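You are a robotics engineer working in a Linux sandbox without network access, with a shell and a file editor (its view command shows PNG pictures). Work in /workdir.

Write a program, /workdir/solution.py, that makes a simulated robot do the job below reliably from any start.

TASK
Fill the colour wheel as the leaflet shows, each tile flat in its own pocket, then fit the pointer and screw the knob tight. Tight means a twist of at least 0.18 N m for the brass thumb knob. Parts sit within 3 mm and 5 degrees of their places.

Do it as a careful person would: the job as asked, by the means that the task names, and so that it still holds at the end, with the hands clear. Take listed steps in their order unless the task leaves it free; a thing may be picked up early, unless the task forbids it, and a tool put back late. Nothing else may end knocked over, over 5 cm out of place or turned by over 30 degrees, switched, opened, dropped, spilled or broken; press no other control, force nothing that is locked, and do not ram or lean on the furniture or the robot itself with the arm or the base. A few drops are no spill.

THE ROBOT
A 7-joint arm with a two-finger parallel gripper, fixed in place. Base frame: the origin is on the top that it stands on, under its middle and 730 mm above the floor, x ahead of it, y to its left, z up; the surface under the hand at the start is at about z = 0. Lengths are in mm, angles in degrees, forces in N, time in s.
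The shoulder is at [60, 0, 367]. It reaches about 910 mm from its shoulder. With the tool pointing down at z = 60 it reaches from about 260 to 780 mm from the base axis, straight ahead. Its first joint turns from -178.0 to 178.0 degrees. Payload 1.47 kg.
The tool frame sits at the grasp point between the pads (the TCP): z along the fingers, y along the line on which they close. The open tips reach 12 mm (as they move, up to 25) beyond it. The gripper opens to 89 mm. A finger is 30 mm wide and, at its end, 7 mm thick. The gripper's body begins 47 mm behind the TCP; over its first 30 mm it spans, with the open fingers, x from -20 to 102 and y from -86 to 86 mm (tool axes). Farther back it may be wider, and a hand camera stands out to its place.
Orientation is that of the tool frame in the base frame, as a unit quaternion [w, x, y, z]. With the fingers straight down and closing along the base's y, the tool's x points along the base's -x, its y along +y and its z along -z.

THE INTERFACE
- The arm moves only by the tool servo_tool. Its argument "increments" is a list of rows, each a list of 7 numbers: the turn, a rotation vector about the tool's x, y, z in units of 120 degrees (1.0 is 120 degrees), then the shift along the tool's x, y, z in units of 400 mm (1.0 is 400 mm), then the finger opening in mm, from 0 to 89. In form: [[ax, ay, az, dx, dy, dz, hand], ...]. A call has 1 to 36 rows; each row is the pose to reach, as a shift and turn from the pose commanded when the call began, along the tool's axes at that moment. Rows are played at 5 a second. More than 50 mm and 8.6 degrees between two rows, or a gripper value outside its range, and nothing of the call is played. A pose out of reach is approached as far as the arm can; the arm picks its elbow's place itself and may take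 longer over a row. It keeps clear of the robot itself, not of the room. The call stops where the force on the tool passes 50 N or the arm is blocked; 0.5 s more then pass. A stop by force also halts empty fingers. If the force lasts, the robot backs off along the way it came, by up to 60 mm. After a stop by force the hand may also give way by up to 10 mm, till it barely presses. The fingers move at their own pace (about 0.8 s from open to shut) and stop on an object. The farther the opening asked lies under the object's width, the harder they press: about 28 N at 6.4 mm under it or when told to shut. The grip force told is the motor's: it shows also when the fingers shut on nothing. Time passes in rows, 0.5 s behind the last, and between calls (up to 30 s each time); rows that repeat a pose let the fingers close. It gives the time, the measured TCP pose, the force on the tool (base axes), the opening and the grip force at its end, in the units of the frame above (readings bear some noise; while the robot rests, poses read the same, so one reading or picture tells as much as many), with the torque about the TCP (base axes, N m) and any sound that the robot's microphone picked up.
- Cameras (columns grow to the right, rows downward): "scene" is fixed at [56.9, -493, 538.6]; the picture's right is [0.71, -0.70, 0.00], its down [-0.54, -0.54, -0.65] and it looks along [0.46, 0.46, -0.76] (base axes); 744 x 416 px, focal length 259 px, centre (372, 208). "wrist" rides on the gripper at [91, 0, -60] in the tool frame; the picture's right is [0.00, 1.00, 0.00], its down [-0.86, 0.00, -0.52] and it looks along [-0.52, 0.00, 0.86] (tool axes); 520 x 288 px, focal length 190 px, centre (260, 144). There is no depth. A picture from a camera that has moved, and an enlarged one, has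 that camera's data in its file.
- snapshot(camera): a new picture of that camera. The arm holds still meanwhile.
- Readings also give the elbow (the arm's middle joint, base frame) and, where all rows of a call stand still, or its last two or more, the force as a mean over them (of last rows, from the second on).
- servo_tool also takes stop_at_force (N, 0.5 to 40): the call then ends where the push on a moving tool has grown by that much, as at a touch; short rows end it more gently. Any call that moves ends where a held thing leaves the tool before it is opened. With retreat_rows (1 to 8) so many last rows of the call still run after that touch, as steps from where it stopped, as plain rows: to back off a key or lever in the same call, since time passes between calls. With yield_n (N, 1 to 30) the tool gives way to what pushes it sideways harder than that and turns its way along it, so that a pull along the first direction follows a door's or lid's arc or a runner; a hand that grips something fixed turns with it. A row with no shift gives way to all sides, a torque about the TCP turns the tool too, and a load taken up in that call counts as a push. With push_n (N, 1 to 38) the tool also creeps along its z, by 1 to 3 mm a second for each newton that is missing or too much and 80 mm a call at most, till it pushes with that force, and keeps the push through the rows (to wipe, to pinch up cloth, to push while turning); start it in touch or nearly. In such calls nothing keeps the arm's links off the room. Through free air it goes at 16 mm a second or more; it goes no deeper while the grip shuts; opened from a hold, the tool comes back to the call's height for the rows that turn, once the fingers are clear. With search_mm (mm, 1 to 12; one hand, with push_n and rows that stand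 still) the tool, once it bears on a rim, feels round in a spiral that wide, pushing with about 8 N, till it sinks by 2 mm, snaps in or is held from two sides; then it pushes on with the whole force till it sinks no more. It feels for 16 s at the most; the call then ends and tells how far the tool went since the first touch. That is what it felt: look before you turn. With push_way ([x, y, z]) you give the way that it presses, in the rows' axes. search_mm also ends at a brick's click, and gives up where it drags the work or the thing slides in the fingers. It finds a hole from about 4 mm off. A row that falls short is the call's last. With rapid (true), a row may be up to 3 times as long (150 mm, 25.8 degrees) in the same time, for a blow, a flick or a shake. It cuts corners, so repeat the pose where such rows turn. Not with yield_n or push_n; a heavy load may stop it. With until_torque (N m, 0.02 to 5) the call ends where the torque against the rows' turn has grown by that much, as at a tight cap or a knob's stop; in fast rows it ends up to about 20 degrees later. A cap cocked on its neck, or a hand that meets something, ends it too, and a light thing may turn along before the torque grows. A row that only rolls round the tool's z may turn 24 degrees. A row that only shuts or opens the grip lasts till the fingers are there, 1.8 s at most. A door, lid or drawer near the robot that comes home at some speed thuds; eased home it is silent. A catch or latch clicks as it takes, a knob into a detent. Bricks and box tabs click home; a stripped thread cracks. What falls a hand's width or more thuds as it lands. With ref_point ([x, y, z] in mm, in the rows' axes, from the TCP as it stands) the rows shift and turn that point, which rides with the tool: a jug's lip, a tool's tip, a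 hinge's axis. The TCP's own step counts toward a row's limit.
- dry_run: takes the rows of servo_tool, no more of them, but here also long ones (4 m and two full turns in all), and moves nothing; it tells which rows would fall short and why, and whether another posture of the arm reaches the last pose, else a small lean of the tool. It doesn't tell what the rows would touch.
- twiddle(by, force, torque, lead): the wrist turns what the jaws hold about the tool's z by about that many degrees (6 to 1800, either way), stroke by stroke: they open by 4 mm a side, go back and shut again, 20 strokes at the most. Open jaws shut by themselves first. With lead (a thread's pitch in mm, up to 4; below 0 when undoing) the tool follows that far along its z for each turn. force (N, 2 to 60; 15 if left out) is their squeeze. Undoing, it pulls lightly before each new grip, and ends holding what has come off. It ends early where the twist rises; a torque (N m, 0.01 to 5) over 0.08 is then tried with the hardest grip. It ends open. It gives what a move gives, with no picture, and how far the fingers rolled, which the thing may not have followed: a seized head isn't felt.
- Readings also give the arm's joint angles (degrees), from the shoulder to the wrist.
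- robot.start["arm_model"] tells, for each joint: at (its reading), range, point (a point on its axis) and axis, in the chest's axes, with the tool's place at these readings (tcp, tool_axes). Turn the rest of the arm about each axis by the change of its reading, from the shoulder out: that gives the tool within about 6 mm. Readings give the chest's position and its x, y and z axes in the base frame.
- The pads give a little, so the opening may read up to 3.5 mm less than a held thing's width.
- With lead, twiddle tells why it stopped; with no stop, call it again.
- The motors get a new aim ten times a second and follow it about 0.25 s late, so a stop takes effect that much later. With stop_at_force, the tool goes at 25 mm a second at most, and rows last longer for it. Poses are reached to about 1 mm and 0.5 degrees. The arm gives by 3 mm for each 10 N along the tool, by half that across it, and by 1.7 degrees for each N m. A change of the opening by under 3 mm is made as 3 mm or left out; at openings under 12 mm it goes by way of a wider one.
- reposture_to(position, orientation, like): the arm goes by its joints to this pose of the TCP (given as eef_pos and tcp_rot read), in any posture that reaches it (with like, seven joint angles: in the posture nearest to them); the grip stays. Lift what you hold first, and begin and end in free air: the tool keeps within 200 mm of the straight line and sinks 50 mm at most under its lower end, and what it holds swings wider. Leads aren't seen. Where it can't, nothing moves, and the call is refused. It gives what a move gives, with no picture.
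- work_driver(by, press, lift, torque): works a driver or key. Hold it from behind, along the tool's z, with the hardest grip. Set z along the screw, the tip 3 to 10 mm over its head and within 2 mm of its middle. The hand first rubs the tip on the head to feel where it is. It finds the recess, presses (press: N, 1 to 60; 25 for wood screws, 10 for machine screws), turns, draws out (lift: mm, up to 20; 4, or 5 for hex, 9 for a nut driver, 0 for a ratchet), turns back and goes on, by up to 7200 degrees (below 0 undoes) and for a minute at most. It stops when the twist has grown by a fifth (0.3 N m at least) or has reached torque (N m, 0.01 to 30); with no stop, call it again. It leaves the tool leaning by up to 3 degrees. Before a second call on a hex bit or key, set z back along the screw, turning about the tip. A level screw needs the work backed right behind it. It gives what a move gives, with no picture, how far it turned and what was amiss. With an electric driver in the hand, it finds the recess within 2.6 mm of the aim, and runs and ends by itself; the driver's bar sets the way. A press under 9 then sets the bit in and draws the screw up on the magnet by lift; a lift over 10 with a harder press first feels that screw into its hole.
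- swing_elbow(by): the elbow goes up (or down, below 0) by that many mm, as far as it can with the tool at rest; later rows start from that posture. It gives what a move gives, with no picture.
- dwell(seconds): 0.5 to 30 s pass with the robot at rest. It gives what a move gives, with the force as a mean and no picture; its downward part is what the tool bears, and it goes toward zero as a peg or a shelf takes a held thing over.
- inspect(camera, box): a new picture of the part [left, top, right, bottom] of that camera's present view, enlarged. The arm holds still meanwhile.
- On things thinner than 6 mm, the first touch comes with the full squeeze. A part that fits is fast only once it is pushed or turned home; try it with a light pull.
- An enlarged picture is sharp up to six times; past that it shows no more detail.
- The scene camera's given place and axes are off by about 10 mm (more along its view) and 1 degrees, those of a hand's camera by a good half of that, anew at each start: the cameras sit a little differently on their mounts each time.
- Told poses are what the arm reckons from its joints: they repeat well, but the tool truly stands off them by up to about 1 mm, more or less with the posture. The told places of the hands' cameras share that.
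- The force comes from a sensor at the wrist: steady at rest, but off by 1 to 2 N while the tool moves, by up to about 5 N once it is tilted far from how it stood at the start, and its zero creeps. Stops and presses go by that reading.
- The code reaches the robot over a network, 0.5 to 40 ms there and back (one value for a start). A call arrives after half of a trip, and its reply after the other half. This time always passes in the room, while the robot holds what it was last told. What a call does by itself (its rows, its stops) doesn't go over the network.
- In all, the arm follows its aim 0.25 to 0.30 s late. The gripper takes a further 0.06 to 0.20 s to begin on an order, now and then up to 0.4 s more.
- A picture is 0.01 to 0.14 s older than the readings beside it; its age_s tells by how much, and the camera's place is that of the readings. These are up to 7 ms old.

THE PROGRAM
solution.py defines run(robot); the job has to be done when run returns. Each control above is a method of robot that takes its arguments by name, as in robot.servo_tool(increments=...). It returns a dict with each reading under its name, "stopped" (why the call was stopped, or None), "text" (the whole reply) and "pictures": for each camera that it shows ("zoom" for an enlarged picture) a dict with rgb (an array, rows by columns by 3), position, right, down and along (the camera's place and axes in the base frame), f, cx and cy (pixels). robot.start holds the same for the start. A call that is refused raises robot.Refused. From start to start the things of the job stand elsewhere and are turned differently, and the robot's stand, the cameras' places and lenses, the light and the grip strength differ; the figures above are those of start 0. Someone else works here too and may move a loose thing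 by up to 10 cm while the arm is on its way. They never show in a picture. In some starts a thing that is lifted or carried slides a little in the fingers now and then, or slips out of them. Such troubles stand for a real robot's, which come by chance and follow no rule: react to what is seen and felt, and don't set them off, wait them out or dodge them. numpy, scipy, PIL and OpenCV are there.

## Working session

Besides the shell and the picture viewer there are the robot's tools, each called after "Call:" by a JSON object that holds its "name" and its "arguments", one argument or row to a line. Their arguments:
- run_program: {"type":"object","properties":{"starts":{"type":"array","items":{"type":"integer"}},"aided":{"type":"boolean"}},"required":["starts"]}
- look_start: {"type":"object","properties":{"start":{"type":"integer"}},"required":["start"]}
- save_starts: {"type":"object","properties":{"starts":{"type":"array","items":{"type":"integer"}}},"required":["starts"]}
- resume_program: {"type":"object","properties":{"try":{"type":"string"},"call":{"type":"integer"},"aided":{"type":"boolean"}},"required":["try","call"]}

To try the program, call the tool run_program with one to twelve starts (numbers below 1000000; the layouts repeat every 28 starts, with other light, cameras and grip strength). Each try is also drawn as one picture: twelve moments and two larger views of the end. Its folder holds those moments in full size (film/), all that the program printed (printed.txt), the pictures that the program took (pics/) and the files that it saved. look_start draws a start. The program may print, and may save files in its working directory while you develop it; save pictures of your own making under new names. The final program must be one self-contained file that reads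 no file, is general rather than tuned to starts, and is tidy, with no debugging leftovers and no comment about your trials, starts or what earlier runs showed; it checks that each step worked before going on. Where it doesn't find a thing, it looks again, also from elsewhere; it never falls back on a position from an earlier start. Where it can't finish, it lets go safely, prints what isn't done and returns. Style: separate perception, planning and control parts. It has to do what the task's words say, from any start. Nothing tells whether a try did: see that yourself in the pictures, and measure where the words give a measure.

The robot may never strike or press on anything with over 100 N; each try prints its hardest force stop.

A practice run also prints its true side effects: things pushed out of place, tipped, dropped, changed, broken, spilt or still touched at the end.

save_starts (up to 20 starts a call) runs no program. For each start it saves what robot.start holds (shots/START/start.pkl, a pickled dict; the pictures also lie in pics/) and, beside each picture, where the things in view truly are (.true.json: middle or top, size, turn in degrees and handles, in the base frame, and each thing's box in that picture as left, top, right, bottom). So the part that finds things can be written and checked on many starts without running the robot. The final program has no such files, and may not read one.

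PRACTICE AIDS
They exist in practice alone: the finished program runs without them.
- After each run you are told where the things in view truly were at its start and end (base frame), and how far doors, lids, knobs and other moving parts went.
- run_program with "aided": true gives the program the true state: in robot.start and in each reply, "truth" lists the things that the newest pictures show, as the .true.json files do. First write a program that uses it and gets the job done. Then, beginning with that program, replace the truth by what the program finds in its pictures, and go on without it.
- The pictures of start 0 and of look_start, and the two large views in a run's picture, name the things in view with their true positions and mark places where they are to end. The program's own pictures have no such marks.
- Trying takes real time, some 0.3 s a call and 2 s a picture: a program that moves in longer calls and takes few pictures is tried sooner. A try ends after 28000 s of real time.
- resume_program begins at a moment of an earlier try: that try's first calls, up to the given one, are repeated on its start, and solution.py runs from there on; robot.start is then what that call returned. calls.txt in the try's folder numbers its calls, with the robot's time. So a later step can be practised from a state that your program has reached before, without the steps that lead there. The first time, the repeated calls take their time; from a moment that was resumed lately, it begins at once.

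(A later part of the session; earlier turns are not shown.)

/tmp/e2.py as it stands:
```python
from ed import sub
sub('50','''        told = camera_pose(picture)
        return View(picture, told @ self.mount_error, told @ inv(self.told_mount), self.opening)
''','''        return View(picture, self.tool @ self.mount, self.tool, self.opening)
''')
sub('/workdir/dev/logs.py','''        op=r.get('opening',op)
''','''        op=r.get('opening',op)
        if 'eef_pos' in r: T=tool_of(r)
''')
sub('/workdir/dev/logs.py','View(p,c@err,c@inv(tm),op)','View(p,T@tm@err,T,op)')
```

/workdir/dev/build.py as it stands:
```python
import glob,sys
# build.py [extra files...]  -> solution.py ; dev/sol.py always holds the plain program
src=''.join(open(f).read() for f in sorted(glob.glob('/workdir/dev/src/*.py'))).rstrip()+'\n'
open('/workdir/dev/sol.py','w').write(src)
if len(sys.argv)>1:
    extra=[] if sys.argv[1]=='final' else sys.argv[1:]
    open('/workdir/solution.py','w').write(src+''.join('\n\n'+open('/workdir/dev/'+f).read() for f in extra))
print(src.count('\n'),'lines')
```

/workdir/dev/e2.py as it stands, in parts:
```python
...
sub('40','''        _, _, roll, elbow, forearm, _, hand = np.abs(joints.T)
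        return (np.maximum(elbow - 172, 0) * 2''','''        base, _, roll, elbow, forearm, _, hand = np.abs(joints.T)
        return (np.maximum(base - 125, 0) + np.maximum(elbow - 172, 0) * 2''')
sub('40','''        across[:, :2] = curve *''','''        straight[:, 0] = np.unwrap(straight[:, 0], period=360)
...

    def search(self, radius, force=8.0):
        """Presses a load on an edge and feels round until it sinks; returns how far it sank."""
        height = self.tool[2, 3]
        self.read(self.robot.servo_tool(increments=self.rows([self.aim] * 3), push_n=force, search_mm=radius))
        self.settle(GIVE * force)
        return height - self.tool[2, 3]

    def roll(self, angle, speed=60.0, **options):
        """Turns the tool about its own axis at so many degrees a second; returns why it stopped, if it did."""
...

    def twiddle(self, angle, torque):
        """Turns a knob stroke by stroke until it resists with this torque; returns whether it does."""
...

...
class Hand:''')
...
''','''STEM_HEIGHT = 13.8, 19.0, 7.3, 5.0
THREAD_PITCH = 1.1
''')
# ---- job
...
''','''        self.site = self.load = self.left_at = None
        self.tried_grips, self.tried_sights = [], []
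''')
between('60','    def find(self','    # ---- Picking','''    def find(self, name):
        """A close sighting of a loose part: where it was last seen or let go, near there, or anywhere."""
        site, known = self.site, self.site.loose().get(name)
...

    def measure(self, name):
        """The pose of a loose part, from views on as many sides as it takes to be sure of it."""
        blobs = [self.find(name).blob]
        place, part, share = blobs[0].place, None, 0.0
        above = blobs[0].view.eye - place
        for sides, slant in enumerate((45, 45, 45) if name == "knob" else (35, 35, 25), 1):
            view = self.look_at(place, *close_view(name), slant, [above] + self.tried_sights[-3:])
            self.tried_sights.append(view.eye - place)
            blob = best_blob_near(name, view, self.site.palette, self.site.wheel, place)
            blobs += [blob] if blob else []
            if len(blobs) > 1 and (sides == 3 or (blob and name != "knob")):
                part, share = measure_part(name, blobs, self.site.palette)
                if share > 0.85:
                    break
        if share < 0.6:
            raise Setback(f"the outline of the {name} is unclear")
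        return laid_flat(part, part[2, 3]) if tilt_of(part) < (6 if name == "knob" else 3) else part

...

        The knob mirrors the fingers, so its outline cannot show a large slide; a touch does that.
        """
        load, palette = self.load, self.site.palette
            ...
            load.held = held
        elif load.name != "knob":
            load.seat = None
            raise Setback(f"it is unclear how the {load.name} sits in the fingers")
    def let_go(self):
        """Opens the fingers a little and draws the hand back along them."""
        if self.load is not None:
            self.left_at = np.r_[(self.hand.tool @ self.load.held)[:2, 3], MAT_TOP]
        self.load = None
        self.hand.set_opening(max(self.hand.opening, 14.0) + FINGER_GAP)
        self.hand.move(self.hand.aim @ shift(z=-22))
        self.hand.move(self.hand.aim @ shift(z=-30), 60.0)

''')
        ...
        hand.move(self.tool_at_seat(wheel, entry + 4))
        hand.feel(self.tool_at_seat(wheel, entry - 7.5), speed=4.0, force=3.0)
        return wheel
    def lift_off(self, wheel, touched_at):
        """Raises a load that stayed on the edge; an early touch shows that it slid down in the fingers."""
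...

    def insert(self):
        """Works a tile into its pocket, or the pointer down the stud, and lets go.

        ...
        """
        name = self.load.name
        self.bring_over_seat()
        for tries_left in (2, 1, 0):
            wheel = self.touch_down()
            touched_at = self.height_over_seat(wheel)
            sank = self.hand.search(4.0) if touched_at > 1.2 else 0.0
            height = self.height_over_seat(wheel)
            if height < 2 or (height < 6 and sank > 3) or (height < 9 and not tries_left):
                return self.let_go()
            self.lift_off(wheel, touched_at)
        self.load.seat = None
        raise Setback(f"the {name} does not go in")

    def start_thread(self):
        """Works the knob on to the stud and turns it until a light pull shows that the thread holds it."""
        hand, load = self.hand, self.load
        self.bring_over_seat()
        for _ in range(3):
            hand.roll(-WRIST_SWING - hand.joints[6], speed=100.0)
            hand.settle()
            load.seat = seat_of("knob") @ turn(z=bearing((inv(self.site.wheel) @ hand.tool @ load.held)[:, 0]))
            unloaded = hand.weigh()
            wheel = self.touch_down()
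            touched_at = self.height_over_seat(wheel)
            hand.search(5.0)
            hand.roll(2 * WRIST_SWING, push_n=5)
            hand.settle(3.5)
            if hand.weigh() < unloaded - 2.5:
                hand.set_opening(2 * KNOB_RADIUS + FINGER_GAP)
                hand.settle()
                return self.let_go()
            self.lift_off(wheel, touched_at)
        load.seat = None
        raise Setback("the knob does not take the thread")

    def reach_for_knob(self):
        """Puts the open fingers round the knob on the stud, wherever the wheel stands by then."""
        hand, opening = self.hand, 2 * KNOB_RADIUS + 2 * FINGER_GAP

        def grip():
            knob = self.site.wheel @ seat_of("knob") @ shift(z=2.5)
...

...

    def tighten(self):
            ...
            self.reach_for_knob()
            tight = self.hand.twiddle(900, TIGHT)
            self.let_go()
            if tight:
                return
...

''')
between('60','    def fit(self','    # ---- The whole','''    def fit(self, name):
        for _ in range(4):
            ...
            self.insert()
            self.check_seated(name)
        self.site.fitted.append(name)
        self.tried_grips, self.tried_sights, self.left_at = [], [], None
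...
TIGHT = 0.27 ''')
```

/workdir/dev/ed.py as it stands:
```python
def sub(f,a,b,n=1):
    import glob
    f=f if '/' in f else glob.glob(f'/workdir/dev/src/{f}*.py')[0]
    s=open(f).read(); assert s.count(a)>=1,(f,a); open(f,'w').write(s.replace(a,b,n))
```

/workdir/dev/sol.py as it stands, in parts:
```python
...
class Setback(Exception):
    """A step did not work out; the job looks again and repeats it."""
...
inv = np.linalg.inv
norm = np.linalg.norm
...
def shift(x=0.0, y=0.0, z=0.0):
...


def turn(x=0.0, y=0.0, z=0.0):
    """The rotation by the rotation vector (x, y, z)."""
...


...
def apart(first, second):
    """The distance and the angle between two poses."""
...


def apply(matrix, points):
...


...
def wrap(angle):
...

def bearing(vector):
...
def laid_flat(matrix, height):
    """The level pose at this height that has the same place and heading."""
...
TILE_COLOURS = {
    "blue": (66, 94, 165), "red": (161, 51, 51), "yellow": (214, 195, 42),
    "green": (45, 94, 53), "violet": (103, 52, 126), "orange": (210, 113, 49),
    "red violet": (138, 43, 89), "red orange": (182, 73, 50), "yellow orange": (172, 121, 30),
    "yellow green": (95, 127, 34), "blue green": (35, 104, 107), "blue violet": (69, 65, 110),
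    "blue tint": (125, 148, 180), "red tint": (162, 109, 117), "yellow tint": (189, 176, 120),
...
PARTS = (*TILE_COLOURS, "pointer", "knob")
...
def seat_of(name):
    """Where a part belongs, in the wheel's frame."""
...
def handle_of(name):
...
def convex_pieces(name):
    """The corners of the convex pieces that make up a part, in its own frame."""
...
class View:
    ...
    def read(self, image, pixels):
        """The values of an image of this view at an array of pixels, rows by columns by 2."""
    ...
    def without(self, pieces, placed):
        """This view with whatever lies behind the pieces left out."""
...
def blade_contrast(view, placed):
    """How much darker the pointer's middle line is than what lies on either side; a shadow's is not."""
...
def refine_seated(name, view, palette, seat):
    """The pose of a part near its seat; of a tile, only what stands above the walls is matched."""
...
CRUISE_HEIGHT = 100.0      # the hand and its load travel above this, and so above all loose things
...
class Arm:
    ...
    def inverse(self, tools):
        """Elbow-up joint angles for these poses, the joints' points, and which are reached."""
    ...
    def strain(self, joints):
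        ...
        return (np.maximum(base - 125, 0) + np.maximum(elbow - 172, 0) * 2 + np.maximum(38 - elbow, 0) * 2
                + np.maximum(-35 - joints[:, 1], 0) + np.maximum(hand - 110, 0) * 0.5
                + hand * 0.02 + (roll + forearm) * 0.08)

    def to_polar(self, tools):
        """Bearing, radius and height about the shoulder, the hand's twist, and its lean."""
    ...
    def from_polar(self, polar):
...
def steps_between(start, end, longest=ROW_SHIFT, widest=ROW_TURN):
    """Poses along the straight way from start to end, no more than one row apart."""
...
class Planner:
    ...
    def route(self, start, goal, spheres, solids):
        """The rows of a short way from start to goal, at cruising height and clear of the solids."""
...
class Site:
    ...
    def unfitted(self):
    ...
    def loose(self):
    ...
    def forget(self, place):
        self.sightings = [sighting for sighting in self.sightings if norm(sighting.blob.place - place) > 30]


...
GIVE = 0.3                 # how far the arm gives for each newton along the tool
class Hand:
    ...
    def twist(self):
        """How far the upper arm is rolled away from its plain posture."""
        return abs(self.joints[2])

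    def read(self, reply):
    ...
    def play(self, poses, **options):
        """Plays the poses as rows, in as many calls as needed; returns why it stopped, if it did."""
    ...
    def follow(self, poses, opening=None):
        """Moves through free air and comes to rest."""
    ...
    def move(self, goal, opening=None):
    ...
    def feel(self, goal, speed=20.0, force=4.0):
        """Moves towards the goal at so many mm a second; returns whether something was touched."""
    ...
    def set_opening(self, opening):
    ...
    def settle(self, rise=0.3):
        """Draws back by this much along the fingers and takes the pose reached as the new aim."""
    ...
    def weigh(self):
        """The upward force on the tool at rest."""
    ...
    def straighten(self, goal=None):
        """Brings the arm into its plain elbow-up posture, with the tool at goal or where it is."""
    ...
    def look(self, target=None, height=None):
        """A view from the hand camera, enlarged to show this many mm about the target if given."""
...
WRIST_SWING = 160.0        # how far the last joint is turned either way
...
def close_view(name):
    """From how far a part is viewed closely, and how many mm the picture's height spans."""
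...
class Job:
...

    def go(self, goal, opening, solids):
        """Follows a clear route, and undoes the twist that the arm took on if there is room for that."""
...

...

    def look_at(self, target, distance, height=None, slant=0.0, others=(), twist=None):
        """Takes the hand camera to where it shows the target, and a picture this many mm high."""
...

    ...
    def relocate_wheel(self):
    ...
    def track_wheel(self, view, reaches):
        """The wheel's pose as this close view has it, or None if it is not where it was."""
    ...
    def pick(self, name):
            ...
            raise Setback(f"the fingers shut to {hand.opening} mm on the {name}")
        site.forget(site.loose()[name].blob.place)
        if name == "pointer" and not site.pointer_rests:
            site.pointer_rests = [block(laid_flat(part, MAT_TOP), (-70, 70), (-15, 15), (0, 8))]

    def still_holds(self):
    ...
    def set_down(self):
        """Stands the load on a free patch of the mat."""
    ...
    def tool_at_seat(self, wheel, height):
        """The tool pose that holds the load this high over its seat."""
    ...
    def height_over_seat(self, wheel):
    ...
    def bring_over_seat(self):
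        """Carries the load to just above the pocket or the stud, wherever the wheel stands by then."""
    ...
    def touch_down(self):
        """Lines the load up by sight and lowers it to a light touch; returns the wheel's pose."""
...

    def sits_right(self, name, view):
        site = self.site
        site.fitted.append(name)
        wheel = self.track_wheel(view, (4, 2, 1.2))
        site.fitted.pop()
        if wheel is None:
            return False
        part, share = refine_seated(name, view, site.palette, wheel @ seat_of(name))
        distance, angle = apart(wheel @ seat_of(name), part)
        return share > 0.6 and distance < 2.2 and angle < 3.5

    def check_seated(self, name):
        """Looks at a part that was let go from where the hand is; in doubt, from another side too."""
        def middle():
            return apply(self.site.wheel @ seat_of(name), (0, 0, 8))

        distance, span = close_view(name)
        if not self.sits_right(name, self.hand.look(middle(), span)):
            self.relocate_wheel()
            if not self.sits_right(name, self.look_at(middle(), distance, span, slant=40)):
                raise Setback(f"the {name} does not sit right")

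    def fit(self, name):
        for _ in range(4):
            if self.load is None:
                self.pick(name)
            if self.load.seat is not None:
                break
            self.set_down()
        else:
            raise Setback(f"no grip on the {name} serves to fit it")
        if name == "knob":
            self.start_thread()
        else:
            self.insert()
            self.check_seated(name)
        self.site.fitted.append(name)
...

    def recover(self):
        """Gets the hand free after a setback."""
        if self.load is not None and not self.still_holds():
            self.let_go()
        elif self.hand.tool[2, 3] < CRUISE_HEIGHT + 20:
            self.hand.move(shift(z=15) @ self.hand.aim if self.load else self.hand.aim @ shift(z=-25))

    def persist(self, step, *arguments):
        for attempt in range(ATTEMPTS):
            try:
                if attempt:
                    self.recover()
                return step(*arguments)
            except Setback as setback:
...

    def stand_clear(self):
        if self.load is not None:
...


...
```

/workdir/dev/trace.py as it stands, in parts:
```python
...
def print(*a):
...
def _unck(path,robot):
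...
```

```bash
cd /workdir; for d in runs/019_start24 runs/019_start6; do echo $d; awk '/measure pointer/{p=1} p' $d/trace.txt | cut -c1-170 | head -120; done
```

```text
runs/019_start24
68 t128 measure pointer 2 [436.7  544.04  22.47] yaw 89.82 tilt 9.36 0.61
70 t133 measure pointer 3 [436.16 546.04  20.3 ] yaw 90.33 tilt 3.47 0.69
72 t137 measure pointer 4 [435.98 545.5   19.71] yaw 90.35 tilt 1.28 0.75
72 t137  grip pointer pitch 0.00 [ 55. 663.  46.  35.  -0.  -0.] [ 45. 359.  91.  45.  -0.  -0.]
74 t141  pre [-0.83 -0.41  0.26  0.04  0.26  0.1 ] 0.83
78 t149  held 1 [ 0.85 -0.43  0.06  0.   -0.18 -0.2 ] 0.93
78 t149  wheel [ 0.58  0.53  0.38  0.04 -0.03 -0.08] 0.98
81 t151  held 1 [ 0.3   0.    0.07 -0.    0.05 -0.01] 0.95
81 t151  wheel [ 0.11 -0.05  0.53  0.02 -0.05 -0.02] 0.99
83 t156  touch pointer [ 0.05 -0.03 16.58 -0.03 -0.19  0.08] 24.00
85 t175  search 19.80
88 t179  let go
89 t179  wheel [ 4.34 -0.16  0.02  0.04 -0.   -0.18] 0.94
89 t179  seated pointer [-0.58 -0.42  0.48  0.75  0.16 -1.77] 0.91
98 t196 measure knob 4 [492.38 -96.22  13.32] yaw -110.94 tilt 90.91 0.64
98 t196  grip knob pitch 75.00 [-12. 468.  28.  15.  -6.  15.] STAGE
100 t204  pre [-1.12 -0.74 -0.19  0.01  0.06 -5.15] 0.89
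108 t222  let go
118 t240 measure knob 4 [429.32 416.17  12.14] yaw -4.49 tilt 1.55 0.93
118 t240  grip knob pitch 0.00 [ 48. 556.  41.  -3.  -0.   0.] [ 45. 363. 106.   5.  -0.  -0.]
120 t246  pre [-0.29 -0.37 -0.4   0.02 -0.02  0.84] 1.00
124 t254  held 1 [ 0.29  0.51 -0.01  0.03 -0.03 -0.5 ] 0.13
124 t254  wheel [-0.14 -0.32  0.09  0.09 -0.01  0.06] 0.93
129 t260  weigh -0.85 [316.7 255.8 124.3]
130 t260  held 1 [-0.06  0.16  0.01 -0.04  0.03 -0.4 ] 0.06
130 t260  wheel [-0.7  -0.02  0.44 -0.03 -0.14 -0.02] 0.90
132 t263  touch knob [-0.32  0.59 12.3  -0.12 -0.12  0.02] 27.60
134 t274  search 3.70
137 t282  weigh -1.12 [312.4 255.4 115.4]
141 t289  weigh -1.02 [312.4 255.1 122.6]
142 t289  held 1 [-0.77 -0.92  0.04 -0.03  0.02 -0.31] 0.48
142 t289  wheel [-2.31  0.4   0.17 -0.01 -0.17  0.  ] 0.93
144 t293  touch knob [-0.05 -0.74  9.27 -0.02 -0.23  0.47] 27.60
146 t304  search 4.10
149 t312  weigh -1.98 [318.6 260.2 105.9]
153 t319  weigh -0.89 [318.2 259.6 122.9]
154 t319  held 1 [ 0.24 -0.16 -0.    0.02 -0.02  0.6 ] 0.53
154 t319  wheel [ 6.5  -1.08  0.3  -0.09 -0.11  0.87] 0.29
154 t319 PRINT setback: the wheel has moved
156 t321  held 1 [-0.78 -1.05  0.04 -0.05  0.04 -0.79] 0.39
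156 t321  wheel [ 6.67 -0.85  0.91 -0.09 -0.23  0.61] 0.23
158 t325  wheel [ 0.01 -0.    0.    0.    0.   -0.  ] 0.88
160 t328  held 1 [-0.88 -1.63  0.04  0.02 -0.02 -0.06] 0.47
160 t328  wheel [-0.86  0.38  0.15  0.07 -0.16  0.13] 0.90
165 t333  weigh -0.89 [327.2 253.9 124.2]
166 t333  held 1 [-0.17  0.05 -0.01  0.09 -0.08  0.32] 0.38
166 t333  wheel [ 0.34 -0.06  0.24  0.   -0.14 -0.01] 0.84
168 t337  touch knob [-0.53 -1.03 10.3   0.02 -0.06  0.48] 27.60
170 t357  search 22.20
173 t365  weigh -0.94 [334.3 260.9  95.5]
177 t372  weigh -1.12 [333.9 260.9 123.6]
178 t372  held 1 [-1.57 -1.71  0.08 -0.06  0.05  0.51] 0.12
178 t372  wheel [ 3.77 -1.07  1.01 -0.04 -0.02 -0.93] 0.14
178 t372 PRINT setback: the wheel has moved
180 t374  held 1 [-2.86 -3.    0.14 -0.14  0.12  0.09] 0.26
180 t374  wheel [ 3.75 -1.64  1.26  0.01 -0.03  0.21] 0.12
182 t377  wheel [-0.02  0.01 -0.   -0.   -0.   -0.01] 0.90
184 t380  held 1 [-3.29 -3.93  0.17 -0.2   0.17  0.12] 0.76
184 t380  wheel [-0.1   0.12  0.16  0.02 -0.1   0.11] 0.95
189 t385  weigh -0.94 [308.8 291.2 123.8]
190 t385  held 1 [ 0.27  0.39 -0.02 -0.14  0.12  0.12] 0.64
190 t385  wheel [-0.16 -0.5   0.38 -0.06 -0.11 -0.04] 0.90
192 t387  touch knob [ 0.08 -0.2  15.1  -0.06  0.35  0.17] 27.60
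194 t399  search 5.80
197 t407  weigh -0.67 [311.4 284.5 103.4]
201 t414  weigh -0.87 [310.4 283.1 125.6]
202 t414  held 1 [ 0.11  0.12  0.    0.02 -0.02  0.18] 0.56
202 t414  wheel [ 3.61 -2.23 -0.95  0.06  0.17  0.15] 0.20
202 t414 PRINT setback: the wheel has moved
204 t416  held 1 [ 0.15  0.02  0.    0.01 -0.01  0.49] 0.48
204 t416  wheel [ 2.79 -3.62 -1.25  0.06  0.06  0.47] 0.15
206 t420  wheel [0.02 0.01 0.   0.   0.   0.01] 0.89
208 t424  held 1 [ 0.15  0.17 -0.    0.02 -0.02  0.64] 0.44
208 t424  wheel [-0.85 -0.37  0.18  0.   -0.07 -0.  ] 0.93
213 t429  weigh -0.75 [310.  273.  127.7]
214 t429  held 1 [-0.03  0.03  0.    0.01 -0.01  0.26] 0.59
214 t429  wheel [-0.1  -0.04  0.55 -0.08 -0.1  -0.08] 0.89
216 t433  touch knob [-0.07  0.15  4.67  0.06 -0.01  0.34] 27.20
218 t441  search 17.30
221 t449  weigh -1.73 [303.  269.2  97. ]
225 t456  weigh -1.13 [303.9 268.  127.1]
226 t456  held 1 [-1.01 -1.53  0.01  0.07 -0.06 -0.28] 0.26
226 t456  wheel [-0.48  1.1   0.5   0.02 -0.25  2.38] 0.18
226 t456 PRINT setback: the wheel has moved
228 t458  held 1 [-1.18 -1.2   0.05 -0.04  0.03 -0.11] 0.26
228 t458  wheel [-4.68  3.04 -0.02  0.17 -0.01  0.88] 0.23
231 t462  wheel [-0.    0.02 -0.    0.   -0.    0.01] 0.92
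233 t465  held 1 [-0.56 -1.08  0.03 -0.08  0.07 -0.34] 0.40
233 t465  wheel [-0.8   0.77  0.12 -0.01 -0.12  0.03] 0.92
238 t471  weigh -1.03 [299.5 281.8 127.4]
239 t471  held 1 [-1.66 -2.04  0.01  0.15 -0.13  0.01] 0.22
239 t471  wheel [-0.11 -0.15  0.49  0.01 -0.05  0.04] 0.85
241 t475  touch knob [ 0.4  -0.1   3.92  0.08 -0.12 -0.04] 27.20
243 t480  search 16.70
246 t488  weigh -2.27 [296.9 276.9  96.3]
250 t495  weigh -1.10 [298.6 278.1 128.2]
251 t495  held 1 [-0.15  0.34  0.    0.04 -0.03 -0.03] 0.54
251 t495  wheel [-10.23   1.72   0.32   0.08  -0.03  -0.83] 0.87
253 t500  touch knob [ 0.24  0.06  4.64 -0.01  0.21  0.22] 27.20
255 t504  search 18.50
258 t513  weigh -1.72 [285.  282.9  93.8]
262 t520  weigh -0.99 [285.5 281.5 126.9]
263 t520  held 1 [-2.59 -3.26  0.12 -0.14  0.13  0.55] 0.19
263 t520  wheel [-2.91  2.95  2.07  0.17 -0.07 -0.93] 0.29
263 t520 PRINT setback: the wheel has moved
266 t523  held 1 [-2.75 -3.65  0.13 -0.19  0.17  0.42] 0.42
266 t523  wheel [ 1.18  3.43  0.56 -0.02 -0.05  0.76] 0.22
268 t527  wheel [0. 0. 0. 0. 0. 0.] 0.88
270 t529  held 1 [-3.01 -3.94  0.15 -0.21  0.18 -0.69] 0.53
270 t529  wheel [-0.7   0.59  0.28  0.06 -0.09  0.07] 0.92
275 t535  weigh -1.00 [278.  294.9 127.4]
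276 t535  held 1 [-0.83 -0.64  0.01 -0.13  0.11 -1.24] 0.43
276 t535  wheel [ 0.25 -0.56  0.45  0.02 -0.05 -0.04] 0.93
278 t539  touch knob [-0.09 -0.44  4.72 -0.29 -0.1   0.04] 27.20
280 t559  search 21.60
283 t567  weigh -2.99 [277.4 278.9  62.6]
287 t574  weigh -1.17 [277.8 279.8 126.7]
288 t574  held 1 [-0.35 -0.57  0.01 -0.1   0.09  0.01] 0.47
288 t574  wheel [-2.26  0.81  0.36  0.03 -0.    0.6 ] 0.14
288 t574 PRINT setback: the wheel has moved
runs/019_start6
73 t160 measure pointer 2 [434.74 545.04  19.98] yaw 90.03 tilt 0.27 0.70
75 t165 measure pointer 3 [434.75 545.49  19.5 ] yaw 90.02 tilt 0.33 0.78
77 t169 measure pointer 4 [434.75 545.27  19.38] yaw 90.04 tilt 0.20 0.83
77 t169  grip pointer pitch 0.00 [ 55. 662.  46.  35.  -0.  -0.] [ 45. 352.  91.  43.  -0.  -0.]
79 t173  pre [-0.93  0.25  0.2   0.05  0.25  0.21] 0.71
83 t182  held 1 [ 1.02  0.13  0.05  0.   -0.07 -0.47] 0.93
83 t182  wheel [-0.28  0.26  0.32 -0.12 -0.03  0.02] 0.99
86 t184  held 1 [ 0.39  0.05  0.06 -0.    0.19  0.05] 0.92
86 t184  wheel [ 0.13 -0.29 -0.26 -0.09 -0.03 -0.04] 0.97
88 t188  touch pointer [ 0.09  0.12 16.96  0.03  0.03  0.13] 23.90
90 t207  search 20.50
93 t211  let go
94 t211  wheel [ 1.77  1.04  1.03 -0.22 -0.21 -0.49] 0.32
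96 t214  wheel [ 0.02  0.01  0.    0.   -0.    0.01] 0.89
98 t216  wheel [-0.21  0.46 -0.34 -0.01  0.02 -0.02] 0.97
98 t216  seated pointer [-1.3   0.17 -0.    0.31 -0.44 -3.07] 0.82
106 t232 measure knob 3 [478.22  29.3   11.69] yaw -6.76 tilt 0.34 0.94
106 t232  grip knob pitch 0.00 [  4. 419.  40. -21.  -0.   0.] [ 45. 355. 106. -12.  -0.   0.]
108 t238  pre [-1.03  0.08 -0.36 -0.04 -0.    3.94] 1.00
112 t246  held 1 [-1.22  0.51 -0.06 -0.06 -0.36  0.56] 0.81
112 t246  wheel [ 0.33 -0.1   0.22 -0.06 -0.04 -0.03] 0.92
117 t253  weigh -0.64 [314.8 249.7 124.3]
118 t253  held 1 [ 0.2  -0.07  0.13  0.13  0.66  0.57] 0.92
118 t253  wheel [-0.56 -0.61  0.49 -0.07  0.07  0.  ] 0.95
120 t256  touch knob [-0.01 -0.49 10.6  -0.2   0.13  0.1 ] 28.00
122 t261  search 4.80
125 t269  weigh -3.51 [313.7 249.7 107.8]
130 t275  let go
133 t283  wheel [ 0.28 -0.64  0.08 -0.06 -0.07 -0.24] 0.93
136 t286  wheel [ 0.07  0.17  0.2  -0.01 -0.08  0.04] 0.92
136 t286  seated pointer [-1.15 -0.74 -0.29 -0.16 -0.27 -2.78] 0.85
136 t286 before wheel [312.92 248.28] -2.28 knob 5.61 0.83
138 t340  twiddle False [312.8 248.4 105.5] 0.23 None ['fingers rolled: 900.0']
141 t344  let go
144 t350  wheel [-0.22 -0.18  0.02  0.01 -0.07 -0.06] 0.93
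147 t353  wheel [ 0.2   0.01  0.11 -0.06 -0.06  0.07] 0.91
147 t353  seated pointer [-0.62 -0.88 -0.44  0.02 -0.15 -2.82] 0.81
147 t353 before wheel [312.9  248.12] -2.27 knob 3.15 0.89
149 t407  twiddle False [312.4 248.4 105.8] 0.36 None ['fingers rolled: 900.0']
152 t410  let go
155 t417  wheel [ 0.02  0.04  0.11  0.02 -0.11 -0.01] 0.94
158 t420  wheel [-0.22  0.    0.12  0.01 -0.1  -0.11] 0.92
158 t420  seated pointer [-0.54 -0.93 -0.37 -0.09  0.12 -2.85] 0.80
158 t420 before wheel [312.71 248.16] -2.39 knob 0.70 0.78
160 t439  twiddle True [313.2 247.8 110.1] 0.11 the twist at the wrist rose to the torque asked for ['fingers rolled: 139.0']
163 t442  let go
166 t449  wheel [-0.07 -0.05  0.09  0.01 -0.04  0.13] 0.94
169 t452  wheel [ 0.05 -0.08  0.35 -0.03 -0.06  0.04] 0.91
169 t452  seated pointer [-0.81 -0.64 -0.28 -0.04  0.03 -3.04] 0.83
169 t452 end wheel [312.68 248.03] -2.23 knob 0.55 0.83
171 t455  weigh -0.40 [312.5 248.2 108.4]
172 t456 undo None 1.79 [-2.8 -2.8 10. ] -0.05
173 t457 undo None 4.10 [-2.3 -2.5  9. ] -0.01
174 t458 undo None 5.64 [-3.3 -2.9 11.1] -0.11
175 t459 undo None 7.89 [-3.6 -3.6 13.8] -0.10
176 t460 undo None 9.74 [-2.9 -3.  10.3] -0.10
177 t461 undo None 11.85 [-3.5 -1.1 10.4] -0.08
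178 t463 undo None 13.70 [-2.9 -2.5 10.9] -0.09
179 t464 undo None 15.91 [-2.7 -2.7 11.2] -0.09
180 t464  wheel [-0.4  -0.24  0.14 -0.05 -0.04 -0.06] 0.91
180 t464  seated pointer [-0.54 -0.75 -0.02 -0.11  0.13 -2.94] 0.91
180 t464 undone wheel [312.28 247.81] -2.29 knob 0.53 0.93
181 t465 redo None 13.70 [-2.6 -3.1 10.3] -0.04 None
182 t466 redo None 10.98 [-2.7 -3.2 11.6] -0.03 None
183 t468 redo None 8.61 [-2.9 -3.4 11.9] 0.05 None
184 t469 redo None 6.25 [-3.2 -3.  11.7] 0.07 None
185 t470 redo None 4.10 [-3.3 -3.9 14.4] 0.20 None
186 t472 redo None 1.54 [-3.  -3.3 11.9] 0.20 None
187 t473 redo None -1.02 [-2.1 -3.6 11.7] 0.20 None
188 t474 redo None -3.38 [-2.2 -3.9 12. ] 0.20 None
189 t476 redo None -6.06 [-0.7 -4.8 11.6] 0.14 None
190 t477 redo None -8.89 [-0.8 -2.8 10.7] 0.07 None
191 t478 redo None -11.30 [-0.6 -2.9 10.8] 0.06 None
192 t480 redo None -13.78 [-1.6 -4.1 13.9] 0.03 None
193 t481 redo None -16.16 [-0.8 -3.3 10.4] 0.03 None
194 t482 redo None -18.87 [-3.1 -3.2 11.1] 0.12 None
195 t482  wheel [ 0.33  0.16  0.31 -0.09 -0.04 -0.08] 0.93
195 t482  seated pointer [-1.84 -0.56 -0.2  -0.41  0.26 -3.13] 0.86
195 t482 redone wheel [312.61 247.96] -2.37 knob 0.16 0.91
200 t489  let go
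200 t489 PRINT calls 201 real 611 cpu 29
```

```bash
cd /workdir/dev; cat e2.py | head -12; cat > e3.py <<'E'
from ed import sub
import glob
def between(f,a,b,new):
    f=glob.glob(f'/workdir/dev/src/{f}*.py')[0]; s=open(f).read(); i=s.index(a); j=s.index(b,i) if b else len(s); open(f,'w').write(s[:i]+new+s[j:])
sub('20','THREAD_PITCH = 1.1\n','THREAD_PITCH, THREAD_LENGTH = 1.1, 6.5\n')
sub('40','''        base, _, roll, elbow, forearm, _, hand = np.abs(joints.T)
''','''        base, _, roll, elbow, forearm, _, hand = np.abs(joints.T)
''')
sub('40','''                + np.maximum(-35 - joints[:, 1], 0) + np.maximum(hand - 110, 0) * 0.5
                + hand * 0.02 + (roll + forearm) * 0.08)''','''                + np.maximum(-35 - joints[:, 1], 0) + np.maximum(10 - joints[:, 5], 0) * 0.25
                + np.maximum(hand - 110, 0) * 0.5 + hand * 0.02 + (roll + forearm) * 0.08)''')
sub('45','''if norm(sighting.blob.place - place) > 30]''','''if norm((sighting.blob.place - place)[:2]) > 30]''')
sub('50','''        """How far the upper arm is rolled away from its plain posture."""
        return abs(self.joints[2])
''','''        """How far the upper arm or the forearm is rolled away from the plain posture."""
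        plain = self.arm.inverse(self.tool[None])[0][0]
        return max(abs(self.joints - plain)[[2, 4]] * (1, 0.6))
''')
sub('50','''    def search(self, radius, force=8.0):''','''    def withdraw(self, distance, opening=None):
        """Draws back along the fingers as far as the arm can."""
        self.asked_opening = self.asked_opening if opening is None else opening
        self.play(steps_between(self.aim, self.aim @ shift(z=-distance)))

    def search(self, radius, force=8.0):''')
between('60','    def go(self, goal','    def look_at(','''    def untwist(self, solids):
        """Takes the arm to the open space above the table, and there into its plain posture."""
        polar = self.arm.to_polar(self.hand.aim[None])
        polar[0, 1:] = 390, 300, np.clip(polar[0, 3], -90, 90), 0, 0
        goal = self.arm.from_polar(polar)[0]
        self.hand.play(self.planner.route(self.hand.aim, goal, self.spheres(), solids))
        if self.hand.tool[2, 3] > 180:
            self.hand.straighten(goal)

    def travel(self, goal, opening=None, without=None):
        """Follows a clear route, and undoes any twist that the arm takes on where there is room for that."""
        hand, spheres = self.hand, self.spheres(opening)
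        solids = self.site.solids(without or (self.load and self.load.name))
        if hand.twist > 45 or abs(hand.joints[6]) > 170:
            self.untwist(solids)
        hand.follow(self.planner.route(hand.aim, goal, spheres, solids), opening)
        if 25 < hand.twist < 60 and (apply(goal, spheres[:, :3])[:, 2] - spheres[:, 3]).min() > 75:
            hand.straighten(goal)

''')
sub('60','''    def measure(self, name):
        """The pose of a loose part, from views on as many sides as it takes to be sure of it."""
''','''    def pointer_on_stud(self):
        """The pose of the pointer if it was let go on the stud and is there, however turned; else None."""
        if self.left_at is None or norm(self.left_at[:2] - self.site.wheel[:2, 3]) > 30:
            return None
        self.relocate_wheel()
        seat = self.site.wheel @ seat_of("pointer")
        view = self.look_at(seat[:3, 3], *close_view("pointer"))
        guess = max((seat @ turn(z=spin) for spin in range(0, 180, 3)), key=lambda at: blade_contrast(view, at))
        part, share = refine_seated("pointer", view, self.site.palette, guess)
        return laid_flat(part, seat[2, 3]) if share > 0.6 else None

    def measure(self, name):
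        """The pose of a loose part, from views on as many sides as it takes to be sure of it."""
        if name == "pointer" and (part := self.pointer_on_stud()) is not None:
            return part
''')
sub('60','''        site.forget(site.loose()[name].blob.place)
''','''        site.forget(apply(part, (0, 0, handle.height / 2)))
''')
sub('60','''        The knob mirrors the fingers, so its outline cannot show a large slide; a touch does that.
''','''        The knob mirrors the fingers, so its outline cannot follow a large slide; then it is taken anew.
''')
sub('60','''        elif load.name != "knob":
            load.seat = None''','''        elif load.name != "knob" or len(self.tried_grips) < 4:
            load.seat = None''')
sub('60','''        self.hand.move(self.hand.aim @ shift(z=-22))
        self.hand.move(self.hand.aim @ shift(z=-30), 60.0)
''','''        self.hand.settle()
        self.hand.withdraw(22)
        self.hand.move(self.hand.aim @ shift(z=-30), 60.0)
''')
sub('60','''        hand.feel(self.tool_at_seat(wheel, entry - 7.5), speed=4.0, force=3.0)''','''        hand.feel(self.tool_at_seat(wheel, -1.5), speed=4.0, force=3.0)''')
between('60','''        name = self.load.name
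        self.bring_over_seat()
        for tries_left''','    def reach_for_knob','''        name = self.load.name
        inside = max(2.0, handle_of(name).entry - 8)
        self.bring_over_seat()
        for tries_left in (2, 1, 0):
            wheel = self.touch_down()
            touched_at = self.height_over_seat(wheel)
            sank = self.hand.search(4.0 if touched_at > 3.5 else 2.0) if touched_at > inside else 0.0
            height = self.height_over_seat(wheel)
            if height <= inside or (height < 6 and sank > 3) or (height < 9 and not tries_left):
                return self.let_go()
            self.lift_off(wheel, touched_at)
        self.load.seat = None
        raise Setback(f"the {name} does not go in")

    def start_thread(self):
        """Works the knob on to the stud and gives it a turn; lets go if a light pull shows that it holds."""
        hand, load = self.hand, self.load
        self.bring_over_seat()
        hand.roll(-WRIST_SWING - hand.joints[6], speed=100.0)
        hand.settle()
        load.seat = seat_of("knob") @ turn(z=bearing((inv(self.site.wheel) @ hand.tool @ load.held)[:, 0]))
        unloaded = hand.weigh()
        wheel = self.touch_down()
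        touched_at = self.height_over_seat(wheel)
        if touched_at > THREAD_LENGTH + 1.5:
            hand.search(5.0)
        if abs(self.height_over_seat(wheel) - THREAD_LENGTH) < 3.5:
            hand.roll(2 * WRIST_SWING, push_n=5)
            hand.settle(5 * GIVE)
            at_rest = hand.aim
            hand.feel(shift(z=6) @ at_rest, speed=3.0, force=4.0)
            if hand.weigh() < unloaded - 2:
                hand.play([at_rest])
                return self.let_go()
        self.lift_off(wheel, touched_at)
        load.seat = None
        raise Setback("the knob does not take the thread")

''')
between('60','    def sits_right(','    def fit(','''    def sits_right(self, name, view):
        """Whether a view shows the part in its place, given that the wheel is where it was."""
        site = self.site
        site.fitted.append(name)
        wheel = self.track_wheel(view, (4, 2, 1.2))
        site.fitted.pop()
        if wheel is None:
            return False
        for upper in {"pointer", "knob"} & set(site.fitted):
            if PARTS.index(upper) > PARTS.index(name):
                view = view.without(convex_pieces(upper), wheel @ seat_of(upper))
        part, share = refine_seated(name, view, site.palette, wheel @ seat_of(name))
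        distance, angle = apart(wheel @ seat_of(name), part)
        return share > 0.6 and distance < 2.2 and angle < 3.5

    def is_seated(self, name):
        """Looks at a part's seat from where the hand is; in doubt, from another side too."""
        def middle():
            return apply(self.site.wheel @ seat_of(name), (0, 0, 8))

        distance, span = close_view(name)
        if self.sits_right(name, self.hand.look(middle(), span)):
            return True
        self.relocate_wheel()
        return self.sits_right(name, self.look_at(middle(), distance, span, slant=40))

    def review(self):
        """Looks at all that was fitted once more, and counts what no longer sits right as not done."""
        site = self.site
        self.relocate_wheel()
        for name in list(site.fitted):
            self.look_at(site.wheel[:3, 3], 270) if self.hand.tool[2, 3] < 150 else None
            if not self.is_seated(name):
                site.fitted.remove(name)

''')
sub('60','''            self.check_seated(name)
''','''            if not self.is_seated(name):
                raise Setback(f"the {name} does not sit right")
''')
between('60','    def recover(','    def persist(','''    def recover(self):
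        """Gets the hand free after a setback."""
        hand = self.hand
        if self.load is not None and not self.still_holds():
            self.let_go()
        elif hand.tool[2, 3] < CRUISE_HEIGHT + 20:
            hand.settle()
            if self.load is None:
                hand.withdraw(25)
            else:
                hand.play([shift(z=15) @ hand.aim])

''')
between('60','    def stand_clear(',None,'''    def complete(self):
        self.persist(self.survey)
        for _ in range(2):
            for name in TILE_COLOURS:
                if name not in self.site.fitted:
                    self.persist(self.fit, name)
            self.persist(self.review)
            if len(self.site.fitted) == len(TILE_COLOURS):
                break
        self.persist(self.fit, "pointer")
        self.persist(self.fit, "knob")
        self.persist(self.tighten)
        self.persist(self.review)

    def stand_clear(self):
        if self.load is not None:
            self.set_down()
        if self.site is not None:
            self.look_at(self.site.wheel[:3, 3], 330)


def run(robot):
    job = Job(robot)
    for step in (job.complete, lambda: job.persist(job.stand_clear)):
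        try:
            step()
        except Setback as setback:
            print(f"giving up: {setback}")
    undone = (job.site.unfitted() if job.site else list(PARTS)) + ([] if job.tight else ["tightening"])
    print(f"not done: {', '.join(undone)}" if undone else "done: the wheel is full, the pointer on, the knob tight")
''')
sub('60','''        self.tried_grips, self.tried_sights = [], []

''','''        self.tried_grips, self.tried_sights = [], []
        self.tight = False

''')
sub('60','''            tight = self.hand.twiddle(900, TIGHT)
            self.let_go()
            if tight:''','''            self.tight = self.hand.twiddle(900, TIGHT)
            self.let_go()
            if self.tight:''')
E
PYTHONPATH=. python e3.py && cat > x_tq.py <<'E'
LIMIT_S=300
def run(robot):
    job=_unck('/workdir/runs/019_start6/ck_130_tighten.pkl',robot)
    hand=job.hand; hand.read(robot.start); hand.aim=hand.tool; hand.asked_opening=hand.opening; job.tight=False
    job.reach_for_knob()
    hand.set_opening(0.);hand.weigh();t0=hand.torque[2];z=bearing(hand.tool[:,0])
    def step(a,tag):
        st=hand.roll(a,speed=5);print(tag,st,round(wrap(bearing(hand.tool[:,0])-z),2),hand.force,round(hand.torque[2]-t0,3),hand.opening,PROXY.log[-1][2].get('sound'))
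        return abs(hand.torque[2]-t0)
    for k in range(8):
        if step(1,'more')>0.33: break
    for k in range(14): step(-1 if k<8 else -2,'undo')
    for k in range(14):
        if step(2 if k<4 else 1.5,'redo')>0.33: break
    hand.set_opening(40.);hand.settle();job.let_go()
E
cd ..; python dev/build.py trace.py x_tq.py logshim.py; sed -n 160,168p runs/019_start6/calls.txt
```

```text
from ed import sub
import re
def between(f,a,b,new):
    p=__import__('glob').glob(f'src/{f}*')[0];s=open(p).read();i=s.index(a);j=s.index(b,i);open(p,'w').write(s[:i]+new+s[j:])
# ---- planning
sub('40','''        _, _, roll, elbow, forearm, _, hand = np.abs(joints.T)
        return (np.maximum(elbow - 172, 0) * 2''','''        base, _, roll, elbow, forearm, _, hand = np.abs(joints.T)
        return (np.maximum(base - 125, 0) + np.maximum(elbow - 172, 0) * 2''')
sub('40','''        across[:, :2] = curve *''','''        straight[:, 0] = np.unwrap(straight[:, 0], period=360)
        if abs(straight[-1, 0] - arrived[0]) > 180:
            curve = 1
        across[:, :2] = curve *''')
1941 lines
160 439.0 s servo_tool
161 440.5 s servo_tool
162 441.5 s servo_tool
163 442.4 s servo_tool
164 447.4 s servo_tool
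165 448.9 s servo_tool
166 448.9 s inspect
167 450.0 s servo_tool
168 451.9 s servo_tool
```

Call:
{"name": "resume_program", "arguments": {
  "try": "019_start6",
  "call": 163
}}

```text
start 6: the program ran to its end; ended at 500 s after 49 calls; force stops 0; side effects: none; picture: runs/020_start6/film.png
truly, at the start (base frame, mm): colour wheel base middle [310.0, 255.0, 51.0], turned -90.0 degrees; yellow tile middle [103.0, 665.0, 18.0], turned -151.0 degrees; yellow orange tile middle [407.0, 19.0, 25.0], turned 30.0 degrees; orange tile middle [155.0, 574.0, 25.0], turned -64.0 degrees; red orange tile middle [262.0, 739.0, 13.0], turned 36.0 degrees; red tile middle [271.0, 450.0, 25.0], turned -88.0 degrees; red violet tile middle [271.0, 62.0, 25.0], turned -76.0 degrees; violet tile middle [125.0, 249.0, 21.0], turned 79.0 degrees; blue violet tile middle [364.0, 707.0, 21.0], turned -17.0 degrees; blue tile middle [271.0, 547.0, 25.0], turned -76.0 degrees; blue green tile middle [271.0, -131.0, 25.0], turned -98.0 degrees; green tile middle [188.0, -131.0, 25.0], turned -99.0 degrees; yellow green tile middle [365.0, -142.0, 25.0], turned 2.0 degrees; yellow tint tile middle [266.0, -35.0, 25.0], turned -103.0 degrees; orange tint tile middle [350.0, 450.0, 25.0], turned -103.0 degrees; red tint tile middle [184.0, -35.0, 25.0], turned -90.0 degrees
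truly, at the end (base frame, mm): colour wheel base middle [313.0, 248.0, 51.0], turned -92.0 degrees; yellow tile middle [102.0, 665.0, 18.0], turned -151.0 degrees; yellow orange tile middle [407.0, 19.0, 25.0], turned 30.0 degrees; orange tile middle [155.0, 574.0, 25.0], turned -64.0 degrees; red orange tile middle [262.0, 739.0, 13.0], turned 36.0 degrees; red tile middle [271.0, 450.0, 25.0], turned -88.0 degrees; red violet tile middle [223.0, 201.0, 47.0], turned 118.0 degrees; violet tile middle [123.0, 249.0, 21.0], turned 82.0 degrees; blue violet tile middle [364.0, 709.0, 20.0], turned -14.0 degrees; blue tile middle [271.0, 547.0, 25.0], turned -76.0 degrees; blue green tile middle [271.0, -131.0, 25.0], turned -98.0 degrees; green tile middle [188.0, -131.0, 25.0], turned -99.0 degrees; yellow green tile middle [365.0, -142.0, 25.0], turned 2.0 degrees; yellow tint tile middle [266.0, -35.0, 25.0], turned -103.0 degrees; orange tint tile middle [335.0, 207.0, 47.0], turned -152.0 degrees; red tint tile middle [184.0, -35.0, 25.0], turned -90.0 degrees
8 more None -0.77 [ 0.  -0.7 -0.5] 0.15 27.6 None
9 more None -1.69 [ 0.  -0.6 -0.5] 0.13 27.6 None
10 more None -2.87 [ 0.  -0.9 -0.4] 0.13 27.6 None
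11 more None -3.7 [ 0.2 -1.  -0.3] 0.11 27.6 None
12 more None -4.72 [ 0.5 -2.7  0.4] 0.14 27.6 None
13 more None -5.8 [ 0.5 -3.   0.4] 0.15 27.6 None
14 more None -6.72 [ 0.4 -2.8  0.1] 0.11 27.6 None
15 more None -7.65 [ 0.6 -2.6  0.4] 0.11 27.6 None
16 undo None -7.23 [-0.3 -0.6 -0.4] -0.12 27.6 None
17 undo None -6.31 [-0.5 -0.2 -0.5] -0.11 27.6 None
18 undo None -5.29 [-0.3  0.2 -0.6] -0.12 27.6 None
19 undo None -4.36 [-0.5  0.2 -0.5] -0.07 27.6 None
20 undo None -3.28 [-0.3  0.1 -0.4] -0.16 27.6 None
21 undo None -2.36 [-0.7  0.  -0.3] -0.07 27.6 None
22 undo None -1.33 [-0.4  0.  -0.6] -0.11 27.6 None
23 undo None -0.41 [-0.5  0.1 -0.5] -0.08 27.6 None
24 undo None 1.79 [ 0.2 -0.1 -0.1] -0.07 27.6 None
25 undo None 3.74 [-1.  -0.8  2.7] -0.13 27.6 None
26 undo None 5.64 [-0.8 -1.   2.9] -0.13 27.6 None
27 undo None 7.74 [-0.9 -0.9  2.3] -0.1 27.2 None
28 undo None 9.89 [-0.9 -1.1  2.2] -0.07 27.2 None
29 undo None 11.74 [-0.6 -1.1  2.2] -0.06 27.2 None
30 redo None 10.25 [-0.2 -1.2  2.3] 0.09 27.2 None
31 redo None 8.4 [-0.2 -1.1  2. ] 0.14 27.2 None
32 redo None 6.25 [-0.6 -0.7  2.2] 0.14 27.6 None
33 redo None 4.46 [-0.5 -1.   2.1] 0.14 27.6 None
34 redo None 2.92 [-1.1  1.5  2. ] 0.15 27.6 None
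35 redo None 1.38 [-0.7 -0.4  2.7] 0.2 27.6 None
36 redo None 0.1 [-0.5 -0.1  2.6] 0.17 27.6 None
37 redo None -1.69 [-0.6  0.   2.8] 0.17 27.6 None
38 redo None -3.03 [-0.6  0.   2.8] 0.15 27.6 None
39 redo None -4.88 [-0.3 -2.   3.6] 0.13 27.6 None
40 redo None -6.47 [-0.1 -2.1  3.5] 0.12 27.6 None
41 redo None -7.96 [ 0.9 -2.8  0.3] 0.15 27.6 None
42 redo None -9.39 [ 0.6 -2.8  0.5] 0.13 27.6 None
43 redo None -10.79 [ 0.  -3.3  3.1] 0.09 27.6 None
49 calls 50 real 57 cpu 2
```

```bash
cd /workdir; cat > dev/x_tq.py <<'E'
LIMIT_S=400
def run(robot):
    job=_unck('/workdir/runs/019_start6/ck_130_tighten.pkl',robot)
    hand=job.hand; hand.read(robot.start); hand.aim=hand.tool; hand.asked_opening=hand.opening; job.tight=False
    job.reach_for_knob()
    def pic(): hand.look(apply(job.site.wheel@seat_of('knob'),(0,0,10)),40)
    pic()
    hand.set_opening(0.);hand.weigh();t0=hand.torque[2];z=bearing(hand.tool[:,0])
    def show(tag,st=None): print(tag,st,round(wrap(bearing(hand.tool[:,0])-z),1),hand.force,round(hand.torque[2]-t0,3),hand.opening,PROXY.log[-1][2].get('grasp_force'),PROXY.log[-1][2].get('sound'))
    pic()
    for k in range(3): show('more',hand.roll(3,speed=5)); pic()
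    for k in range(3): hand.read(robot.dwell(seconds=2)); show('dwell')
    for k in range(3): show('undo',hand.roll(-3,speed=5)); pic()
    for t in (0.15,0.2,0.25,0.3): show(f'until {t}',hand.roll(20,speed=15,until_torque=t)); hand.weigh(); show('  rest')
    pic()
    hand.set_opening(40.);hand.settle();job.let_go()
    for t in (0.2,0.27,0.27,0.35,0.45):
        job.reach_for_knob();pic()
        r=hand.read(robot.twiddle(by=90,force=20,torque=t,lead=1.1));hand.asked_opening=hand.opening
        print(t,r['stopped'],[l for l in r['text'].split('\n') if not any(l.startswith(k) for k in ('eef','tcp','joint','elbow','chest','wrist_force','open','grasp'))])
        hand.settle();job.let_go()
E
python dev/build.py trace.py x_tq.py logshim.py
```

```text
1941 lines
```

Call:
{"name": "resume_program", "arguments": {
  "try": "019_start6",
  "call": 163
}}

```text
start 6: the program ran to its end; ended at 602 s after 94 calls; force stops 0; side effects: none; picture: runs/021_start6/film.png
truly, at the start (base frame, mm): colour wheel base middle [310.0, 255.0, 51.0], turned -90.0 degrees; yellow tile middle [103.0, 665.0, 18.0], turned -151.0 degrees; yellow orange tile middle [407.0, 19.0, 25.0], turned 30.0 degrees; orange tile middle [155.0, 574.0, 25.0], turned -64.0 degrees; red orange tile middle [262.0, 739.0, 13.0], turned 36.0 degrees; red tile middle [271.0, 450.0, 25.0], turned -88.0 degrees; red violet tile middle [271.0, 62.0, 25.0], turned -76.0 degrees; violet tile middle [125.0, 249.0, 21.0], turned 79.0 degrees; blue violet tile middle [364.0, 707.0, 21.0], turned -17.0 degrees; blue tile middle [271.0, 547.0, 25.0], turned -76.0 degrees; blue green tile middle [271.0, -131.0, 25.0], turned -98.0 degrees; green tile middle [188.0, -131.0,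 25.0], turned -99.0 degrees; yellow green tile middle [365.0, -142.0, 25.0], turned 2.0 degrees; yellow tint tile middle [266.0, -35.0, 25.0], turned -103.0 degrees; orange tint tile middle [350.0, 450.0, 25.0], turned -103.0 degrees; red tint tile middle [184.0, -35.0, 25.0], turned -90.0 degrees
truly, at the end (base frame, mm): colour wheel base middle [311.0, 247.0, 51.0], turned -93.0 degrees; yellow tile middle [102.0, 665.0, 18.0], turned -151.0 degrees; yellow orange tile middle [407.0, 19.0, 25.0], turned 30.0 degrees; orange tile middle [155.0, 574.0, 25.0], turned -64.0 degrees; red orange tile middle [262.0, 739.0, 13.0], turned 36.0 degrees; red tile middle [271.0, 450.0, 25.0], turned -88.0 degrees; red violet tile middle [220.0, 201.0, 47.0], turned 117.0 degrees; violet tile middle [123.0, 249.0, 21.0], turned 82.0 degrees; blue violet tile middle [364.0, 709.0, 20.0], turned -14.0 degrees; blue tile middle [271.0, 547.0, 25.0], turned -76.0 degrees; blue green tile middle [271.0, -131.0, 25.0], turned -98.0 degrees; green tile middle [188.0, -131.0, 25.0], turned -99.0 degrees; yellow green tile middle [365.0, -142.0, 25.0], turned 2.0 degrees; yellow tint tile middle [266.0, -35.0, 25.0], turned -103.0 degrees; orange tint tile middle [332.0, 205.0, 47.0], turned -153.0 degrees; red tint tile middle [184.0, -35.0, 25.0], turned -90.0 degrees
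10 more None -2.7 [ 0.  -1.2 -0.6] 0.14 28.0 22.8 None
12 more None -5.6 [ 0.5 -2.9  0.2] 0.13 27.6 22.9 None
14 more None -8.6 [ 0.2 -1.  -0.3] 0.11 27.6 22.6 None
16 dwell None -8.7 [-0.1 -0.2 -0.3] 0.03 27.6 23.0 None
17 dwell None -8.8 [-0.4 -0.2  0. ] -0.02 27.6 22.5 None
18 dwell None -8.8 [ 0.1 -0.1 -0.1] 0.01 27.6 23.1 None
19 undo None -5.9 [-0.2 -0.1 -0.3] -0.11 27.6 22.5 None
21 undo None -2.9 [-0.9  0.8 -0.6] -0.09 27.6 22.9 None
23 undo None -0.1 [-2.8  0.7  0. ] -0.11 27.6 23.1 None
25 until 0.15 stopped in row 3: the torque grew by the amount asked; the commanded pose is now the measured one -5.0 [-0.7  0.2 -0.2] -0.11 27.6 23.0 None
26   rest None -4.7 [-0.2 -0.1 -0.6] -0.07 27.6 23.2 None
27 until 0.2 stopped in row 3: the torque grew by the amount asked; the commanded pose is now the measured one -10.7 [-0.2 -0.3 -0.4] -0.13 27.2 22.7 None
28   rest None -10.5 [ 0.3 -0.6 -0.7] -0.02 27.2 23.0 None
29 until 0.25 stopped in row 3: the torque grew by the amount asked; the commanded pose is now the measured one -17.1 [-0.1 -0.1 -1. ] -0.08 27.6 22.9 None
30   rest None -16.9 [-0.1 -0.2 -0.1] -0.09 27.6 23.4 None
31 until 0.3 None -36.3 [-1.2  1.8  1.6] 0.14 27.6 23.0 None
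32   rest None -36.4 [-1.2  2.   1.8] 0.12 27.6 22.9 None
45 0.2 the twist at the wrist rose to the torque asked for ['time_s: 505.3', 'mean force: [0.02, -0.06, -1.16]', 'wrist_torque: [0.0, 0.01, 0.0]', 'fingers rolled: 1.0', 'strokes: 2', 'stopped: the twist at the wrist rose to the torque asked for']
56 0.27 None ['time_s: 523.8', 'mean force: [-0.08, 0.37, -0.66]', 'wrist_torque: [-0.02, 0.01, 0.0]', 'fingers rolled: 90.0', 'strokes: 2']
67 0.27 None ['time_s: 553.5', 'mean force: [0.35, 0.21, -0.45]', 'wrist_torque: [0.0, 0.05, 0.0]', 'fingers rolled: 90.0', 'strokes: 3']
78 0.35 None ['time_s: 575.2', 'mean force: [0.1, 0.26, -0.76]', 'wrist_torque: [0.04, 0.0, -0.01]', 'fingers rolled: 90.0', 'strokes: 2']
89 0.45 None ['time_s: 596.7', 'mean force: [-0.44, 0.3, -0.47]', 'wrist_torque: [-0.02, 0.01, -0.01]', 'fingers rolled: 90.0', 'strokes: 2']
94 calls 95 real 114 cpu 3
```

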